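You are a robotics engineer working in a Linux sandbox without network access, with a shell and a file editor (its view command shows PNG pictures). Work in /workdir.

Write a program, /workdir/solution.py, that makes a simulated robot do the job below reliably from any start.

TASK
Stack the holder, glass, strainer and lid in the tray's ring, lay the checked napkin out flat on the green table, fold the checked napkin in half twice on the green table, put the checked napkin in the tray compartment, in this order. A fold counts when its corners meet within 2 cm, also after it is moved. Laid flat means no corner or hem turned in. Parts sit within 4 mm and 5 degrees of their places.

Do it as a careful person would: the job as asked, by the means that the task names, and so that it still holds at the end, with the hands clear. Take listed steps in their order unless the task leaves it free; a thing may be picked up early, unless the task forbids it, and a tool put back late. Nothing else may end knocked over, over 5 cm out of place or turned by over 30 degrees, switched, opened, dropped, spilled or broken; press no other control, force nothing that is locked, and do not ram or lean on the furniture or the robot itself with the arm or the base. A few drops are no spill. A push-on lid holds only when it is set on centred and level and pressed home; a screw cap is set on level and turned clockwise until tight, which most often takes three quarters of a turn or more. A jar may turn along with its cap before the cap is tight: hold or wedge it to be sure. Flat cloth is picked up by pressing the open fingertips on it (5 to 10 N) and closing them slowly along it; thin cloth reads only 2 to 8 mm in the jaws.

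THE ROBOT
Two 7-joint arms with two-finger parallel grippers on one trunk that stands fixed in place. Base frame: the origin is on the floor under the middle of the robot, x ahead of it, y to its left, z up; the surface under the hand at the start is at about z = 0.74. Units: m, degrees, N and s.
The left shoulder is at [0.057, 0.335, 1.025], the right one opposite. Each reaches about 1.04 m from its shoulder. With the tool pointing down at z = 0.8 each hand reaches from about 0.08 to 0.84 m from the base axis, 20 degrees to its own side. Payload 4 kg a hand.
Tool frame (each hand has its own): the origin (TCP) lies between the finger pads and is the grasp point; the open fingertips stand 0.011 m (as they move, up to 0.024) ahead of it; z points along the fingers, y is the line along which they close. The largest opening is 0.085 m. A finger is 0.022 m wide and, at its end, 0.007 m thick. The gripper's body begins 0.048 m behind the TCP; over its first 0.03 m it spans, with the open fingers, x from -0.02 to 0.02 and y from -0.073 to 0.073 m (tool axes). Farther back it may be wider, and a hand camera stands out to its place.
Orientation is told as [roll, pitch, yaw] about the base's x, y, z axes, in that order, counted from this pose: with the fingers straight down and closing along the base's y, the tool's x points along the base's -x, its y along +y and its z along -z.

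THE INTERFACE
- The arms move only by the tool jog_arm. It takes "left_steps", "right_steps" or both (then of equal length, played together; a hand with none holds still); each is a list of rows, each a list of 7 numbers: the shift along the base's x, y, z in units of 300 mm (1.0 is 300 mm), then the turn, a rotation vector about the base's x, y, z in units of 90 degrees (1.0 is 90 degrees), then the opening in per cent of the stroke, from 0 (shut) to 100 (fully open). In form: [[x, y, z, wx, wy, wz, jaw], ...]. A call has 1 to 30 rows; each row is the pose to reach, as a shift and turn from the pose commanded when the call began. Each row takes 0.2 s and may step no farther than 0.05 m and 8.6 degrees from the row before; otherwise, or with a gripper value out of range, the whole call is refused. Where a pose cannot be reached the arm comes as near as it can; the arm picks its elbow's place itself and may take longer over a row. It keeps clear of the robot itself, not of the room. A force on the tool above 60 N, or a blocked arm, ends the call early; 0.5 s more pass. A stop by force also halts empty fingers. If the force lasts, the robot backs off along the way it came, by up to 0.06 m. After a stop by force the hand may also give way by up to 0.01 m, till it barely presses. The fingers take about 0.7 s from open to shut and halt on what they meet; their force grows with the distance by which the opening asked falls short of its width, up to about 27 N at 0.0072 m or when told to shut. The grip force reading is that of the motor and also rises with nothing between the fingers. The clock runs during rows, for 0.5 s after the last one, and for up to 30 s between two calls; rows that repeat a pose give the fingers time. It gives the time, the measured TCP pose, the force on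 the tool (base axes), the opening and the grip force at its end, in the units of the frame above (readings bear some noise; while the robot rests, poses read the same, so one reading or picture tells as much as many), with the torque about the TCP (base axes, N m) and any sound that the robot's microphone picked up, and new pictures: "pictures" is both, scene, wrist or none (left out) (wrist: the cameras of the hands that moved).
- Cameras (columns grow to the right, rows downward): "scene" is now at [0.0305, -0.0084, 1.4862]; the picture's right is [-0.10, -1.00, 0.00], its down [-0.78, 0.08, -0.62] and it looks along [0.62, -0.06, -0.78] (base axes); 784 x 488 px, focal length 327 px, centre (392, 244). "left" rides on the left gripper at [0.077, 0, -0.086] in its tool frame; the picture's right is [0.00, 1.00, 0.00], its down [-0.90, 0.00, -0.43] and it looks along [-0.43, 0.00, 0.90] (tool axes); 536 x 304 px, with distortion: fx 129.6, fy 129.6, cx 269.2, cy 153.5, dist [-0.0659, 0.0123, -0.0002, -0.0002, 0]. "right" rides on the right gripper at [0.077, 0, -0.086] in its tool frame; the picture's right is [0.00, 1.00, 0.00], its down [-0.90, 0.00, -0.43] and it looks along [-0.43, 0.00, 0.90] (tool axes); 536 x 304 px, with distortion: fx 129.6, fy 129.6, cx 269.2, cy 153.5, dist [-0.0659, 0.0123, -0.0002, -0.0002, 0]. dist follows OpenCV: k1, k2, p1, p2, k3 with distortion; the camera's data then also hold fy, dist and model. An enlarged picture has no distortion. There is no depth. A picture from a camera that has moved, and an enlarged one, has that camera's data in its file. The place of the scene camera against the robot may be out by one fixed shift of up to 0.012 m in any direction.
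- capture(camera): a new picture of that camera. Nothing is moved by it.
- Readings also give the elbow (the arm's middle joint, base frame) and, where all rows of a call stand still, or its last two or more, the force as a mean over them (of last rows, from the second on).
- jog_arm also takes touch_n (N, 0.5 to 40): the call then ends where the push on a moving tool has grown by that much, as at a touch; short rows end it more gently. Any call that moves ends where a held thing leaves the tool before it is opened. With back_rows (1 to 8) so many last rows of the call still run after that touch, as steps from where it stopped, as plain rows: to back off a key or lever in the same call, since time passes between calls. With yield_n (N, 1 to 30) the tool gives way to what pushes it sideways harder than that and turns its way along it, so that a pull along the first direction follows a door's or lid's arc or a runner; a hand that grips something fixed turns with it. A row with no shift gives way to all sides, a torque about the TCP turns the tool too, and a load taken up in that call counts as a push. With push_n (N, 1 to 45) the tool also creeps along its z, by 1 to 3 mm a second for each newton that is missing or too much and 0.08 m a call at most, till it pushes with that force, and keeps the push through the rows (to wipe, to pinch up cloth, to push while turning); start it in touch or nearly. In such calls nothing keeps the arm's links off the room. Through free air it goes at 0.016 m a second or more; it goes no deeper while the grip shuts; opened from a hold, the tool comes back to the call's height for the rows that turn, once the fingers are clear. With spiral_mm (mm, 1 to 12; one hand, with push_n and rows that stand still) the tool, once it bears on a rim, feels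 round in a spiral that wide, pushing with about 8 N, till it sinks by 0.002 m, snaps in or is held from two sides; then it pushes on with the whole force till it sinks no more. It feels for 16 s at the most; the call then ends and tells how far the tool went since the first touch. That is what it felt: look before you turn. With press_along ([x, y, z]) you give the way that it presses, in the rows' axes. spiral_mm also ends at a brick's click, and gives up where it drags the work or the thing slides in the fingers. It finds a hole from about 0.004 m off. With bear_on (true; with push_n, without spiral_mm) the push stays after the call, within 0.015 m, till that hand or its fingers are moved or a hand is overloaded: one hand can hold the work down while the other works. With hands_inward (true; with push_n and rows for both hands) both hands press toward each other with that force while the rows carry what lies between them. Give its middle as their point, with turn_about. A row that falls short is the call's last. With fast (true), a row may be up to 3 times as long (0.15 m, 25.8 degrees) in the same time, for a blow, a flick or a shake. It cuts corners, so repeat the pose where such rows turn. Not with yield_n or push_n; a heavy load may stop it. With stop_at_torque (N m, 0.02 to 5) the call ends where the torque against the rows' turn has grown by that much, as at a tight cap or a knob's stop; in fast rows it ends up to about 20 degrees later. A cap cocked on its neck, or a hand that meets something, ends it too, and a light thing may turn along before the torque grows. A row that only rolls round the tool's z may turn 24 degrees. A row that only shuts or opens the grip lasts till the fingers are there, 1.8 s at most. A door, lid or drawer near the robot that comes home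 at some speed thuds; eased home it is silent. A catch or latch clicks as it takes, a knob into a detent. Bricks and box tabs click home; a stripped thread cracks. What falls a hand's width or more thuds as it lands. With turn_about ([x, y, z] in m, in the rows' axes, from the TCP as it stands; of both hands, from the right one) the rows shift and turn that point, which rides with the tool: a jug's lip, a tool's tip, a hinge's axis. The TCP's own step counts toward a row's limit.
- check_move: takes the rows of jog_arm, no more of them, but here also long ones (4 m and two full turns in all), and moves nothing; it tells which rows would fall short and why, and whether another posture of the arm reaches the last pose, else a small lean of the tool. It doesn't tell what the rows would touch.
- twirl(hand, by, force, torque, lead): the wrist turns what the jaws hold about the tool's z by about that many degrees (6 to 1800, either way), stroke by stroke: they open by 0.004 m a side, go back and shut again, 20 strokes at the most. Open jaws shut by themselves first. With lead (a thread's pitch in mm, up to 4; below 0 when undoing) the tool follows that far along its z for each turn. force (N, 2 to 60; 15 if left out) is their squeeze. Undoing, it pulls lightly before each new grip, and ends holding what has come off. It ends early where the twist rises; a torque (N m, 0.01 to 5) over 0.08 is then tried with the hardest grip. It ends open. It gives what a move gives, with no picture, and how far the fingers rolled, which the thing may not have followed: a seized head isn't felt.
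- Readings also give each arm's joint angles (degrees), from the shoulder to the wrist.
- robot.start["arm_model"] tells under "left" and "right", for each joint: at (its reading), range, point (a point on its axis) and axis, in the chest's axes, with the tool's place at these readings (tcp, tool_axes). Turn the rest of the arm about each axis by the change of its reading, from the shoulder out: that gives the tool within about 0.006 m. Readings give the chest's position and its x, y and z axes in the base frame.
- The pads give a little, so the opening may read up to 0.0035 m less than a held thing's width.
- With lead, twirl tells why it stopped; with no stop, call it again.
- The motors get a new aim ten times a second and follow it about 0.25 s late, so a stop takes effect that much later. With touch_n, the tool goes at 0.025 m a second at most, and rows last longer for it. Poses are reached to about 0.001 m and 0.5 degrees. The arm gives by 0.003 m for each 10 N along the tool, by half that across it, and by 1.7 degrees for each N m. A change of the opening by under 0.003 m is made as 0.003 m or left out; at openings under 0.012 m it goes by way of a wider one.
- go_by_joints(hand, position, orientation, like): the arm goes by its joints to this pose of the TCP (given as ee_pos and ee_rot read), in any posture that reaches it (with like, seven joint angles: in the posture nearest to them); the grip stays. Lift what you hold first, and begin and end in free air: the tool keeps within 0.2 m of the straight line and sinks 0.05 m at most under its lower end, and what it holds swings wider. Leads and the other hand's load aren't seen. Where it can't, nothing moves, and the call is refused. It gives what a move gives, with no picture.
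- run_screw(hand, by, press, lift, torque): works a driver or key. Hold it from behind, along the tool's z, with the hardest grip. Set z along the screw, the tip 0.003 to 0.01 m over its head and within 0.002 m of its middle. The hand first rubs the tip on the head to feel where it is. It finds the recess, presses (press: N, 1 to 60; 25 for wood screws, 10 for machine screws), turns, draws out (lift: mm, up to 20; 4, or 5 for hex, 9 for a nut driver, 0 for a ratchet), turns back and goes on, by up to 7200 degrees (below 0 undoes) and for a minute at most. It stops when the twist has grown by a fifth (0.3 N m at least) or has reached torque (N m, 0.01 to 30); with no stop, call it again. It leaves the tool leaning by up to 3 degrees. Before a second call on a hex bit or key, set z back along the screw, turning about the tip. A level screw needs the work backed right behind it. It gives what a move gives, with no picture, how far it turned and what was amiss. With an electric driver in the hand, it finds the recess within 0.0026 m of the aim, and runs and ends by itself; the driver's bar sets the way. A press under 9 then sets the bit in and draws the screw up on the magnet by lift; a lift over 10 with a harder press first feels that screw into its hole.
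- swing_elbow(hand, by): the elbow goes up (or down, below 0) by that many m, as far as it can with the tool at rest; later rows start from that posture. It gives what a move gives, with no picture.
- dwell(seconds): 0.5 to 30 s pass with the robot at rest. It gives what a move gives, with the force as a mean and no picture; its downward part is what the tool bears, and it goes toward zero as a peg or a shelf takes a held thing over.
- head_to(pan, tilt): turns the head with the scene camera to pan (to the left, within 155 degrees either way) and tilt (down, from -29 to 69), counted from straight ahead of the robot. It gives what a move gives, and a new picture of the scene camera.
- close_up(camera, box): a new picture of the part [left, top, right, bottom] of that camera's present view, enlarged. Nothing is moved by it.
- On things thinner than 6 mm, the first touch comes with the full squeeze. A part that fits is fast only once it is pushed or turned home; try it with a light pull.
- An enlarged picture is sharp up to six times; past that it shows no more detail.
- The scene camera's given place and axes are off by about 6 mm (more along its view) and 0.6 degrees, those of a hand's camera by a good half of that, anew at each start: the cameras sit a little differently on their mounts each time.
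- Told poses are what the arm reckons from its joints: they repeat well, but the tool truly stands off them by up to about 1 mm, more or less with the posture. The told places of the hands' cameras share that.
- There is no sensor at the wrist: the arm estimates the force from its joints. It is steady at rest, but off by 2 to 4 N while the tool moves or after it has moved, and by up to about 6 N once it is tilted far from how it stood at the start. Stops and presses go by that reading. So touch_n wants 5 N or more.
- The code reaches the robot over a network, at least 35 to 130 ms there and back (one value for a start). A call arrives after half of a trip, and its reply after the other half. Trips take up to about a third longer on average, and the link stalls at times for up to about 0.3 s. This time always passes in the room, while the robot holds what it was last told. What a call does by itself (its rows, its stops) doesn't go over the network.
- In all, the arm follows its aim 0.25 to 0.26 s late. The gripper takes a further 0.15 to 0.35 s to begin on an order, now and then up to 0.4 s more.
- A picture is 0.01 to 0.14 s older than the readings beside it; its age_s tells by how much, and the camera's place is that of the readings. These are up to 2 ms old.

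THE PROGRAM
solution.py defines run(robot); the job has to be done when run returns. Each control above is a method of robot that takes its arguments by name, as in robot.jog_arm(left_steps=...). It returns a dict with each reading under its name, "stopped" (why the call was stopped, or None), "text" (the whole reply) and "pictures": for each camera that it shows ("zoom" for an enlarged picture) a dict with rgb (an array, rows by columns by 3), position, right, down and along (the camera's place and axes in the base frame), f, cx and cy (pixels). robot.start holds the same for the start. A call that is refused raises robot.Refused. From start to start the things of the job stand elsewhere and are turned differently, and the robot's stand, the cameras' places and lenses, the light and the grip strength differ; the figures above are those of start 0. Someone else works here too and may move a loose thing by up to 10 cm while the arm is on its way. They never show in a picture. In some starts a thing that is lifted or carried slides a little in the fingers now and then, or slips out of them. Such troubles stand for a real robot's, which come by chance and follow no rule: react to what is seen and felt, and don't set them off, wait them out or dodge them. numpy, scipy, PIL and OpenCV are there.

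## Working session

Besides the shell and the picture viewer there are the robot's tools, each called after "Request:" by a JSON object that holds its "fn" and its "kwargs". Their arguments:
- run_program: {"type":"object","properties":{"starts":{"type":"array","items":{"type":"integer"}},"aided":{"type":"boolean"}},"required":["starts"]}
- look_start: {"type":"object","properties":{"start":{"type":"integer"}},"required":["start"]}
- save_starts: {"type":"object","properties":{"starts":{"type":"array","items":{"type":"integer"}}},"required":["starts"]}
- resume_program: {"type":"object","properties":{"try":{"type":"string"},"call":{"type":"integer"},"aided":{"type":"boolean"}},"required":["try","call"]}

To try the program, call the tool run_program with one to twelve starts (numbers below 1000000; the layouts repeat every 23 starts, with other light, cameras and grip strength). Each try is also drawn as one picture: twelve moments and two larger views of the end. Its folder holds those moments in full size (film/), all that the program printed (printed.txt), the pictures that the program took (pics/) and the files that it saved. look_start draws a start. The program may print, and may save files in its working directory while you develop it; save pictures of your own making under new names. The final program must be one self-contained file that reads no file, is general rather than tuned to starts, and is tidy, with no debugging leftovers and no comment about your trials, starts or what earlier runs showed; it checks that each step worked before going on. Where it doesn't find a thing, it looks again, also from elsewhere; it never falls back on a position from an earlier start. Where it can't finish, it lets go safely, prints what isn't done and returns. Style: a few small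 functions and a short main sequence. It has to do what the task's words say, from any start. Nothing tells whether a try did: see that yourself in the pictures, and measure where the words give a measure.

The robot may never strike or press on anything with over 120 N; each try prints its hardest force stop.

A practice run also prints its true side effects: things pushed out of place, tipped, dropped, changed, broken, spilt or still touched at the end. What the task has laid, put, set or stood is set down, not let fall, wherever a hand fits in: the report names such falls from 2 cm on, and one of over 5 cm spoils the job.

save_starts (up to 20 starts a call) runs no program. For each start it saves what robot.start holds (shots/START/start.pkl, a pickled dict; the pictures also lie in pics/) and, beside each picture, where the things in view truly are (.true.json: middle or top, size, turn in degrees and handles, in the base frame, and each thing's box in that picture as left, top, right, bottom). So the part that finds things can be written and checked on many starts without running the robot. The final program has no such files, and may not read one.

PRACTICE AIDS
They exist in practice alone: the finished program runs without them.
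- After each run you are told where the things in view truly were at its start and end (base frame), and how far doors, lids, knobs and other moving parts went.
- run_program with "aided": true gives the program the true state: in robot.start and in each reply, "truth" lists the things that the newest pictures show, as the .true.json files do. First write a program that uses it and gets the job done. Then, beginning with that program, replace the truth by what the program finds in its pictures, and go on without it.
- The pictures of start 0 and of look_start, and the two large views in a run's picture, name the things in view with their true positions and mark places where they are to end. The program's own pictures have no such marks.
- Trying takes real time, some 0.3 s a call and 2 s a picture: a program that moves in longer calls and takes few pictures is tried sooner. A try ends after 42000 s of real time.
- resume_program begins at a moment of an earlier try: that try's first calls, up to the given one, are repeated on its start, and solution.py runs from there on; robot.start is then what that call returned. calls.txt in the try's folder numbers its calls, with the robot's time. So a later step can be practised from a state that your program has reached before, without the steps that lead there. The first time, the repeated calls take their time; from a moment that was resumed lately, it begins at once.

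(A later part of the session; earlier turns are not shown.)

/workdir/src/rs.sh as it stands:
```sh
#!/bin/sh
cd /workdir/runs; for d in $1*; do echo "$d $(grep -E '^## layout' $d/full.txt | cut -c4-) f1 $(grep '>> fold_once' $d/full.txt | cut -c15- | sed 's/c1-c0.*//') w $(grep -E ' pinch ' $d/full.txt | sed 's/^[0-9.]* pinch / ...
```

```bash
cd /workdir/src; ./rs.sh 083; ./rs.sh 082; ./rs.sh 081
```

```text
083_start139 layout 1 {'bias': 0, 'arc': 0} f1 c3-c0 [2, -6, 0] c2-c1 [2, 2, -5]  w [19@23, 19@24] [29@24, 19@24] [19@21] 
      fold2 along [13, 15, 5] lat [6, 14, 2] max 21|final along [11, 10, -4] lat [10, 20, 4] max 23|
083_start163 layout 2 {'bias': -1.2, 'arc': 0} f1 c3-c0 [-2, -4, -1] c2-c1 [2, 5, -1]  w [2@38, 2@38] [17@37, 53@6] False [(0.0261, 0.1, 0.1)] False [(0.0261, 0.1, 0.1)] False [(0.0261, 0.2, 0.0)] 
      fold2 along [12, 10, 8] lat [-2, 11, 1] max 15|final along [-2, -17, -5] lat [12, 6, 0] max 18|TROUBLE the fingers do not get hold of the folded napkin|
083_start164 layout 3 {'bias': 0, 'arc': 1} f1 c3-c0 [2, -5, 0] c2-c1 [7, 1, -1]  w [2@28, 2@29] [29@28, 4@23] [29@29] 
      fold2 along [10, 8, 1] lat [9, 14, 2] max 16|final along [5, 0, -5] lat [10, 17, 9] max 17|
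083_start168 layout 7 {'bias': -1.2, 'arc': 0} f1 c3-c0 [3, -5, 0] c2-c1 [3, 3, -3]  w [2@25, 2@24] [27@24, 32@24] [24@24] 
      fold2 along [3, 3, -3] lat [3, -25, -28] max 32|final along [-3, -11, -14] lat [5, -27, -29] max 36|
083_start169 layout 8 {'bias': 0, 'arc': 0} f1 c3-c0 [3, -7, 0] c2-c1 [3, 2, -1]  w [2@41, 2@41] [24@42, 32@41] [28@41] 
      fold2 along [6, 8, 2] lat [1, 8, 1] max 12|final along [3, 0, -1] lat [2, 12, 9] max 12|
083_start170 layout 9 {'bias': -1.2, 'arc': 1} f1 c3-c0 [4, -5, 0] c2-c1 [6, 0, 0]  w [21@35, 21@36] [23@35, 21@35] [16@36] 
      fold2 along [14, 15, 2] lat [3, 8, -2] max 17|final along [13, 11, -6] lat [6, 13, 0] max 21|
083_start173 layout 12 {'bias': 0, 'arc': 1} f1 c3-c0 [-5, -3, -1] c2-c1 [2, -1, -2]  w [19@38, 19@37] [24@37, 32@37] [29@37] 
      fold2 along [6, 7, 7] lat [-3, 1, -2] max 8|final along [2, -1, 2] lat [-2, 6, 5] max 8|
083_start175 layout 14 {'bias': -1.2, 'arc': 0} f1 c3-c0 [-1, -10, -1] c2-c1 [2, -1, -2]  w [21@39, 21@40] [4@4, 36@5] [25@39] 
      fold2 along [16, 21, 14] lat [7, -5, -4] max 22|final along [6, -2, -4] lat [5, -4, -3] max 13|
083_start176 layout 15 {'bias': 0, 'arc': 0} f1 c3-c0 [1, -3, 0] c2-c1 [4, 0, -2]  w [19@36, 19@35] [45@3, 48@7] [29@35] 
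      fold2 along [14, 19, 13] lat [5, 10, 2] max 22|final along [5, 3, 4] lat [7, 18, 12] max 19|
083_start177 layout 16 {'bias': -1.2, 'arc': 1} f1 c3-c0 [0, -8, 0] c2-c1 [2, 0, -3]  w [21@33, 21@32] [24@32, 51@5] False [(0.0261, 0.1, 0.1)] False [(0.0261, 0.1, 2.3)] False [(0.0261, 0.1, 0.2)] 
      fold2 along [14, 15, 10] lat [5, 13, 5] max 20|final along [-6, -14, -3] lat [14, 11, 0] max 18|TROUBLE the fingers do not get hold of the folded napkin|
083_start179 layout 18 {'bias': 0, 'arc': 1} f1 c3-c0 [0, -3, 0] c2-c1 [0, 1, -5]  w [2@34, 2@33] [15@34, 2@34] [15@33] 
      fold2 along [16, 5, 2] lat [-3, 2, -2] max 16|final along [16, 8, -3] lat [0, 5, 0] max 21|
083_start36 layout 13 {'bias': -1.2, 'arc': 1} f1 c3-c0 [1, -2, 0] c2-c1 [4, -2, -2]  w [2@43, 2@43] [23@43, 23@17] [16@44] 
      fold2 along [13, 15, 3] lat [5, 13, 1] max 20|final along [12, 12, -3] lat [8, 17, 1] max 22|
082_start139 layout 1 f1 c3-c0 [1, -6, 0] c2-c1 [4, 3, 0]  w [19@23, 19@24] [24@23, 36@2] [17@23] 
      fold2 along [17, 19, 5] lat [5, 16, 1] max 25|final along [14, 13, -3] lat [8, 19, 1] max 25|
082_start163 layout 2 f1 c3-c0 [-2, -7, -1] c2-c1 [3, 2, 0]  w [2@37, 2@37] [17@38, 2@37] [17@37] 
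      fold2 along [16, 18, 11] lat [-3, 11, 1] max 21|final along [16, 15, -2] lat [2, 16, 1] max 23|
082_start164 layout 3 f1 c3-c0 [0, -3, 0] c2-c1 [0, 1, -1]  w [2@28, 2@29] [4@6, 36@28] [29@28] 
      fold2 along [10, 13, 9] lat [3, 9, 0] max 16|final along [5, 3, 3] lat [4, 13, 7] max 14|
082_start168 layout 7 f1 c3-c0 [5, -4, -1] c2-c1 [4, 1, 0]  w [2@24, 2@24] [2@24, 24@24] [2@24] 
      fold2 along [13, 3, 3] lat [6, -10, -5] max 19|final along [11, 6, -9] lat [7, -6, -9] max 26|
082_start169 layout 8 f1 c3-c0 [1, -12, 1] c2-c1 [5, 2, -1]  w [16@41, 2@41] [24@42, 16@41] [16@41] 
      fold2 along [27, 29, 18] lat [6, 15, -1] max 33|final along [20, 18, -3] lat [12, 22, -4] max 33|
082_start170 layout 9 f1 c3-c0 [3, -7, 0] c2-c1 [8, 1, -1]  w [21@35, 21@36] [16@36, 21@35] [16@36] 
      fold2 along [10, 4, 0] lat [1, 8, 3] max 11|final along [11, 7, -7] lat [2, 15, 6] max 18|
082_start173 layout 12 f1 c3-c0 [-5, -4, -1] c2-c1 [3, 1, -1]  w [19@37, 4@6] [32@5, 53@6] [29@37] 
      fold2 along [9, 9, 6] lat [1, 5, 0] max 10|final along [4, 0, 3] lat [1, 8, 5] max 8|
082_start36 layout 13 f1 c3-c0 [-1, -6, -1] c2-c1 [5, 0, -2]  w [16@43, 2@43] [16@40, 23@15] [16@43] 
      fold2 along [14, 15, 11] lat [-4, 15, 9] max 21|final along [12, 13, -2] lat [-5, 16, 11] max 21|
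081_start161 layout 0 {'tow': 'base', 'inset': 0.002} f1 c3-c0 [1, -3, 0] c2-c1 [5, 2, -5]  w [19@28, 19@28] [29@29, 32@28] [29@29] 
      fold2 along [3, 6, 5] lat [0, 5, 2] max 8|final along [2, -1, 0] lat [4, 13, 12] max 14|
081_start163 layout 2 {'tow': 'side', 'inset': 0.002} f1 c3-c0 [-1, -8, -1] c2-c1 [4, -3, -1]  w [2@38, 2@37] [17@37, 23@37] [2@37] 
      fold2 along [13, 14, 15] lat [-4, 10, 6] max 17|final along [7, 7, 2] lat [-4, 12, 8] max 16|
081_start164 layout 3 {'tow': 'S', 'inset': 0.002} f1 c3-c0 [-1, -7, -1] c2-c1 [4, 4, -4]  w [2@29, 2@29] [23@28, 52@5] [29@29] 
      fold2 along [11, 12, 7] lat [2, 10, -1] max 16|final along [6, 2, 2] lat [5, 18, 9] max 18|TROUBLE the napkin does not lie folded in the compartment|
081_start165 layout 4 {'tow': 'base', 'inset': 0.0045} f1 c3-c0 [-1, 1, 0] c2-c1 [0, 0, -1]  w [2@36, 2@36] [24@37, 36@27] [28@36] 
      fold2 along [4, 4, 3] lat [0, 8, 3] max 10|final along [2, -3, 0] lat [1, 12, 8] max 13|
081_start166 layout 5 {'tow': 'side', 'inset': 0.0045} f1 c3-c0 [5, -2, -1] c2-c1 [6, 2, -6]  w [19@22, 19@21] [29@21, 32@21] [32@21] 
      fold2 along [2, 5, -1] lat [4, 11, 4] max 12|final along [1, -2, -4] lat [5, 15, 10] max 15|
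081_start167 layout 6 {'tow': 'S', 'inset': 0.0045} f1 c3-c0 [1, -3, 0] c2-c1 [1, 3, 0]  w [19@24, 19@25] [29@24, 36@25] [31@24] 
      fold2 along [6, 7, 6] lat [2, 9, 1] max 13|final along [2, -3, 0] lat [2, 11, 6] max 12|TROUBLE the napkin does not lie folded in the compartment|
081_start168 layout 7 {'tow': 'base', 'inset': 0.002} f1 c3-c0 [0, -5, 0] c2-c1 [7, 3, -4]  w [2@25, 2@24] False [(0.026, 0.0, -0.2), (0.026, 0.1, -1.7)] [24@24, 36@24] [32@24] 
      fold2 along [14, 25, 21] lat [12, 23, 16] max 34|final along [5, 5, 4] lat [15, 31, 24] max 32|
081_start169 layout 8 {'tow': 'side', 'inset': 0.002} f1 c3-c0 [3, -6, 1] c2-c1 [11, 3, 0]  w [16@41, 2@41] [16@41, 16@42] [16@42] 
      fold2 along [-3, -6, 3] lat [-26, -31, -11] max 32|final along [1, 1, -13] lat [-22, -27, -22] max 27|
081_start170 layout 9 {'tow': 'S', 'inset': 0.002} f1 c3-c0 [7, -7, 1] c2-c1 [13, 4, 0]  w [21@35, 21@36] [21@36, 16@36] 
      TROUBLE the second fold has not come out even|
081_start171 layout 10 {'tow': 'base', 'inset': 0.0045} f1 c3-c0 [-4, 1, 0] c2-c1 [1, 0, -1]  w [19@29, 19@29] [45@3, 48@6] [38@6] 
      fold2 along [12, 12, 8] lat [5, 8, -1] max 15|final along [6, 1, 2] lat [4, 8, 3] max 8|
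081_start172 layout 11 {'tow': 'side', 'inset': 0.0045} f1 c3-c0 [-5, -2, -1] c2-c1 [0, 0, -4]  w [21@32, 21@32] [25@32, 32@33] [29@33] 
      fold2 along [11, 13, 9] lat [1, 7, -1] max 15|final along [5, 2, 3] lat [2, 10, 4] max 11|
081_start173 layout 12 {'tow': 'S', 'inset': 0.0045} f1 c3-c0 [-2, -17, 1] c2-c1 [5, 0, -2]  w [19@37, 19@38] [16@37, 19@38] False [(0.026, 0.1, 0.1)] False [(0.026, 0.0, -0.8)] False [(0.026, 0.1, 0.5)] 
      fold2 along [20, 24, 29] lat [-23, -56, 13] max 69|final along [22, 55, -12] lat [21, 26, 28] max 67|TROUBLE the fingers do not get hold of the folded napkin|
```

```bash
cd /workdir/src; python3 tb.py 081 082 083 | cut -c1-200; grep -h stagger ../runs/08[1-3]*/full.txt | tr -d '\n' | sed 's/ *stagger//g'
```

```text
081_161 f1y [-3  2] top 0.754 0.768 w [29, 32] 29 pin [-143, 140, 144, -140] hang dz [-3 -6] dy [1 7] sep 20 f2 al [3 1] 5 fin  14
081_163 f1y [-8 -3] top 0.755 0.765 w [17, 23] 38 pin [-138, 141, 144, -139] hang dz [-7 -2] dy [-7  2] sep 16 f2 al [13 -1] 15 fin  16
081_164 f1y [-7  4] top 0.759 0.769 w [23, 52] 28 pin [-140, 143, 144, -140] hang dz [-6 -4] dy [-3  8] sep 14 f2 al [11  5] 7 fin  18
081_165 f1y [1 0] top 0.754 0.767 w [24, 36] 37 pin [-146, 140, 138, -144] hang dz [-2 -5] dy [-3  8] sep 28 f2 al [4 1] 3 fin  13
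081_166 f1y [-2  2] top 0.754 0.768 w [29, 32] 22 pin [-143, 140, 145, -140] hang dz [-1 -8] dy [2 9] sep 31 f2 al [2 6] -1 fin  15
081_167 f1y [-3  3] top 0.755 0.768 w [29, 36] 25 pin [-146, 137, 138, -144] hang dz [-3 -5] dy [-1 10] sep 30 f2 al [6 1] 6 fin  12
081_168 f1y [-5  3] top 0.764 0.758 w [24, 36] 25 pin [-147, 148, 151, -143] hang dz [-10  -8] dy [11 11] sep 6 f2 al [14  4] 21 fin  32
081_169 f1y [-6  3] top 0.755 0.765 w [16, 16] 42 pin [-142, 135, 142, -141] hang dz [ 2 -1] dy [-11  -5] sep 47 f2 al [-3 -9] 3 fin  27
081_171 f1y [1 0] top 0.754 0.765 w [38, 48] 6 pin [-142, 142, 141, -144] hang dz [-7 -5] dy [2 9] sep 17 f2 al [12  4] 8 fin  8
081_172 f1y [-2  0] top 0.753 0.766 w [25, 32] 33 pin [-141, 141, 140, -145] hang dz [-6 -6] dy [-5  7] sep 26 f2 al [11  4] 9 fin  11
081_173 f1y [-17   0] top 0.76 0.791 w [16, 19] 38 pin [-133, 123, 146, -139] hang dz [-22 -11] dy [-15 -33] sep 28 f2 al [20 -5] 29 fin  67
082_139 f1y [-6  3] top 0.755 0.768 w [24, 19] 24 pin [-144, 139, 145, -139] hang dz [-14 -21] dy [ 8 20] sep 25 f2 al [17 14] 5 fin  25
082_163 f1y [-7  2] top 0.758 0.77 w [17, 20] 38 pin [-139, 142, 148, -138] hang dz [ -7 -11] dy [-10  10] sep 21 f2 al [16  7] 11 fin  23
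082_164 f1y [-3  1] top 0.754 0.769 w [40, 32] 29 pin [-140, 146, 146, -138] hang dz [-4 -9] dy [-1  6] sep 28 f2 al [10  4] 9 fin  14
082_168 f1y [-4  1] top 0.758 0.774 w [20, 24] 25 pin [-142, 142, 147, -135] hang dz [-1 -5] dy [-3  0] sep 55 f2 al [13  0] 3 fin  26
082_169 f1y [-12   2] top 0.759 0.767 w [24, 16] 42 pin [-140, 138, 146, -139] hang dz [-23 -19] dy [11 19] sep 58 f2 al [27 11] 18 fin  33
082_170 f1y [-7  1] top 0.758 0.764 w [16, 21] 36 pin [-142, 138, 146, -140] hang dz [ -3 -13] dy [-8  9] sep 18 f2 al [10  4] 0 fin  18
082_173 f1y [-4  1] top 0.755 0.767 w [32, 53] 7 pin [-142, 144, 146, -143] hang dz [-6 -4] dy [-4  7] sep 17 f2 al [9 3] 6 fin  8
082_36 f1y [-6  0] top 0.758 0.772 w [16, 23] 41 pin [-141, 140, 145, -139] hang dz [-5 -5] dy [-11   2] sep 12 f2 al [14  4] 11 fin  21
083_139 f1y [-6  2] top 0.759 0.772 w [29, 19] 24 pin [-145, 138, 144, -140] hang dz [-8 -9] dy [ 3 10] sep 54 f2 al [13 10] 5 fin  23
083_163 f1y [-4  5] top 0.754 0.767 w [17, 53] 38 pin [-140, 141, 142, -142] hang dz [-9 -2] dy [-8  6] sep 17 f2 al [12  2] 8 fin  18
083_164 f1y [-5  1] top 0.754 0.77 w [29, 36] 29 pin [-141, 140, 147, -138] hang dz [-7 -7] dy [ 5 10] sep 15 f2 al [10  7] 1 fin  17
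083_168 f1y [-5  3] top 0.755 0.763 w [27, 32] 25 pin [-142, 143, 145, -137] hang dz [ -2 -10] dy [  0 -14] sep 64 f2 al [3 6] -3 fin  36
083_169 f1y [-7  2] top 0.754 0.766 w [24, 32] 42 pin [-142, 139, 141, -141] hang dz [-4 -8] dy [-1 11] sep 32 f2 al [6 6] 2 fin  12
083_170 f1y [-5  0] top 0.755 0.766 w [23, 21] 36 pin [-140, 139, 147, -137] hang dz [-10 -23] dy [ 5 14] sep 48 f2 al [14 13] 2 fin  21
083_173 f1y [-3 -1] top 0.754 0.764 w [24, 32] 38 pin [-142, 141, 143, -146] hang dz [-5 -5] dy [-6  7] sep 27 f2 al [6 0] 7 fin  8
083_175 f1y [-10  -1] top 0.755 0.768 w [25, 36] 40 pin [-142, 136, 141, -144] hang dz [-8 -6] dy [ 1 -2] sep 18 f2 al [16  7] 14 fin  13
083_176 f1y [-3  0] top 0.755 0.768 w [24, 48] 35 pin [-141, 141, 144, -140] hang dz [-8 -6] dy [-2  8] sep 16 f2 al [14  6] 13 fin  19
083_177 f1y [-8  0] top 0.755 0.77 w [24, 48] 33 pin [-139, 146, 147, -137] hang dz [-9 -6] dy [2 7] sep 15 f2 al [14  5] 10 fin  18
083_179 f1y [-3  1] top 0.753 0.765 w [15, 20] 34 pin [-142, 139, 141, -141] hang dz [-7 -4] dy [-5  9] sep 70 f2 al [16  3] 2 fin  21
083_36 f1y [-2 -2] top 0.755 0.769 w [23, 23] 44 pin [-141, 141, 146, -138] hang dz [-10 -12] dy [ 2 12] sep 29 f2 al [13 12] 3 fin  22
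 [-12.  -12.8] [-11.2 -10.9] [13.5 13.5] [14.4 13.9] [-14.5 -14.1] [-13.5  13.8] [-11.4 -13. ] [10.3 12.6] [-12.2 -12.4] [-12.1 -10.5] [-14.   14.2] [11.8 11.3] [ -7.6 -10.2] [-11.8 -14.2] [-13.2 -14.4] [-12.3 -12.2] [-11.7 -12.6] [-11.2 -12.1] [-11.1 -11.2] [-12.8 -13.7] [-10.8 -11.4] [-12.9  13.8] [11.9 12.3] [-12. -11.] [-8.8 -9.6] [14.4 14.5] [-12.6 -12. ] [14.2 13.6] [-11.4 -12. ] [-13.  -12.7] [-12.5 -13.3] [13.3 13.3] [-12.7 -11.5]
```

```bash
cd /workdir; cat runs/083_start170/full.txt | cut -c1-210 | tail -42; cat runs/083_start170/calls.txt | tail -42 | cut -c1-150
```

```text
31.8 look true [[0.396, -0.049, 0.741], [0.39, -0.365, 0.741], [0.708, -0.359, 0.741], [0.707, -0.05, 0.741]] sides [316. 318. 309. 311.] diag [440. 447.] top 0.747 open 0.97
      seen  share 0.977 err [[-1, 0], [-2, 2], [-1, 0], [-1, 0]] checks [10.6, 10.76, 10.7, 10.58] sharp [8.4, 9.3, 9.7, 10.4]
42.7 look true [[0.397, -0.048, 0.741], [0.39, -0.365, 0.741], [0.702, -0.341, 0.741], [0.697, -0.059, 0.741]] sides [317. 313. 282. 300.] diag [423. 433.] top 0.763 open 0.93
      seen  share 0.932 err [[-2, 0], [-2, 2], [-2, -1], [0, -1]] checks [10.6, 10.86, 9.63, 10.57] sharp [8.5, 9.4, 9.6, 10.2]
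54.4 look true [[0.416, -0.057, 0.741], [0.404, -0.372, 0.741], [0.725, -0.377, 0.741], [0.724, -0.061, 0.741]] sides [315. 321. 316. 308.] diag [445. 446.] top 0.746 open 0.99
      seen  share 0.992 err [[-1, 0], [-1, 2], [-1, -1], [1, -1]] checks [10.58, 10.78, 10.72, 10.59] sharp [8.4, 9.3, 9.7, 9.8]
54.4 == lay_flat done; real 330
58.1 sight -0.23123711340206185 shift [[1.8, -0.7], [1.9, -1.4]] ends [[0.5682, -0.067], [0.5623, -0.3816]]
65.6 pinch True [(0.0021, 35.7, 5.2), (0.0021, 36.1, 4.8)] drift [1.1, 0.5]
65.6 pinched true [[0.43, -0.057, 0.741], [0.424, -0.374, 0.741], [0.707, -0.38, 0.741], [0.706, -0.061, 0.741]] sides [317. 283. 319. 276.] diag [426. 421.] top 0.758 open 0.89
      along [-140.0, -140.0, 144.0, 136.0]
68.2 hang true [[0.574, -0.061, 0.768], [0.556, -0.373, 0.768], [0.554, -0.379, 0.769], [0.573, -0.065, 0.766]] sides [313.   6. 315.   5.] diag [319. 308.] top 0.926 open 0.1
>> hang: c3-c0 [-1, -4, -2] c2-c1 [-2, -6, 1] c1-c0 [-18, -312, 0] c2-c0 [-20, -318, 1] max 319
      grips [(0.0021, 35.8), (0.0021, 35.3)]
81.0 look true [[0.38, -0.313, 0.741], [0.696, -0.318, 0.742], [0.702, -0.318, 0.742], [0.384, -0.318, 0.741]] sides [316.   6. 318.   6.] diag [322. 312.] top 0.755 open 0.52
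      seen [[0.389, -0.161], [0.381, -0.315], [0.7, -0.319], [0.705, -0.16]] share 0.511 err  checks [5.31, 10.67, 5.42, 10.64] sharp [8.8, 7.8, 9.7, 9.5]
81.0 == fold_once done; real 540
>> fold_once: c3-c0 [4, -5, 0] c2-c1 [6, 0, 0] c1-c0 [316, -5, 1] c2-c0 [322, -5, 1] max 322
85.1 sight -0.19 shift [[5.4, 1.0], [1.8, -1.5]] ends [[0.5423, -0.1653], [0.5391, -0.3274]]
      stagger [-12.6 -12. ]
100.0 pinch True [(0.0023, 35.7, 2.2), (0.0021, 35.4, 4.8)] drift [-0.2, 1.2]
100.0 pinched true [[0.399, -0.323, 0.741], [0.678, -0.319, 0.742], [0.686, -0.316, 0.742], [0.402, -0.324, 0.741]] sides [279.   9. 284.   3.] diag [287. 276.] top 0.766 open 0.46
      along [-140.0, 139.0, 147.0, -137.0]
101.8 hang true [[0.517, -0.33, 0.781], [0.565, -0.334, 0.792], [0.541, -0.32, 0.769], [0.519, -0.325, 0.771]] sides [49. 36. 23. 11.] diag [29. 51.] top 0.935 open 0.09
>> hang: c3-c0 [2, 5, -10] c2-c1 [-24, 14, -23] c1-c0 [48, -4, 11] c2-c0 [24, 10, -12] max 51
      grips [(0.0023, 35.9), (0.0021, 36.1)]
112.0 look true [[0.681, -0.327, 0.741], [0.683, -0.329, 0.745], [0.696, -0.319, 0.744], [0.695, -0.324, 0.741]] sides [ 5. 16.  6. 14.] diag [17. 14.] top 0.76 open 0.27
      seen [[0.545, -0.172], [0.542, -0.33], [0.699, -0.321], [0.71, -0.174]] share 0.258 err  checks [5.63, 5.45, 4.96, 5.71] sharp [8.1, 7.1, 7.7, 10.5]
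112.0 == fold_again done; real 881
>> fold_again: c3-c0 [14, 3, 0] c2-c1 [13, 10, -1] c1-c0 [2, -2, 4] c2-c0 [15, 8, 3] max 17
## fold2 along [14, 15, 2] lat [3, 8, -2] max 17
126.1 pinch True [(0.0016, 36.0, 3.8)] drift [13.5]
126.1 pinched true [[0.681, -0.327, 0.741], [0.681, -0.327, 0.745], [0.695, -0.319, 0.744], [0.695, -0.324, 0.741]] sides [ 4. 16.  6. 14.] diag [16. 15.] top 0.758 open 0.26
      along [139.0, 139.0, 153.0, 153.0]
>> scooped: c3-c0 [14, 3, 0] c2-c1 [14, 8, -1] c1-c0 [0, 0, 4] c2-c0 [14, 8, 3] max 16
## scooped along [14, 14, 0] lat [3, 8, 0] max 16
138.2 look true [[0.45, 0.016, 0.747], [0.451, 0.022, 0.75], [0.462, 0.004, 0.75], [0.455, 0.003, 0.747]] sides [ 7. 21.  8. 14.] diag [17. 20.] top 0.772 open 0.27
      seen [[0.45, 0.171], [0.45, 0.005], [0.617, 0.021], [0.589, 0.175]] share 0.274 err  checks [6.01, 5.47, 5.12, 4.79] sharp [6.4, 8.0, 8.8, 7.7]
138.2 == put_away done; real 1067
>> put_away: c3-c0 [5, -13, 0] c2-c1 [11, -18, 0] c1-c0 [1, 6, 3] c2-c0 [12, -12, 3] max 21
## final along [13, 11, -6] lat [6, 13, 0] max 21
real 1067.1956446170807
56 68.2 s close_up
57 70.2 s jog_arm
58 74.2 s jog_arm
59 75.7 s jog_arm
60 76.9 s jog_arm
61 81.0 s jog_arm
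62 81.1 s close_up
63 83.7 s jog_arm
64 85.1 s jog_arm
65 85.1 s close_up
66 85.2 s close_up
67 86.3 s jog_arm
68 86.4 s close_up
69 88.4 s jog_arm
70 90.6 s jog_arm
71 91.6 s jog_arm
72 97.3 s jog_arm
73 100.0 s jog_arm
74 100.0 s close_up
75 101.8 s jog_arm
76 101.9 s close_up
77 106.2 s jog_arm
78 107.9 s jog_arm
79 109.2 s jog_arm
80 112.0 s jog_arm
81 112.0 s close_up
82 117.2 s jog_arm
83 118.1 s jog_arm
84 119.2 s jog_arm
85 119.3 s close_up
86 120.2 s jog_arm
87 120.3 s close_up
88 121.3 s jog_arm
89 123.1 s jog_arm
90 124.5 s jog_arm
91 126.1 s jog_arm
92 126.1 s close_up
93 132.6 s jog_arm
94 134.1 s jog_arm
95 135.2 s jog_arm
96 138.2 s jog_arm
97 138.3 s close_up
```

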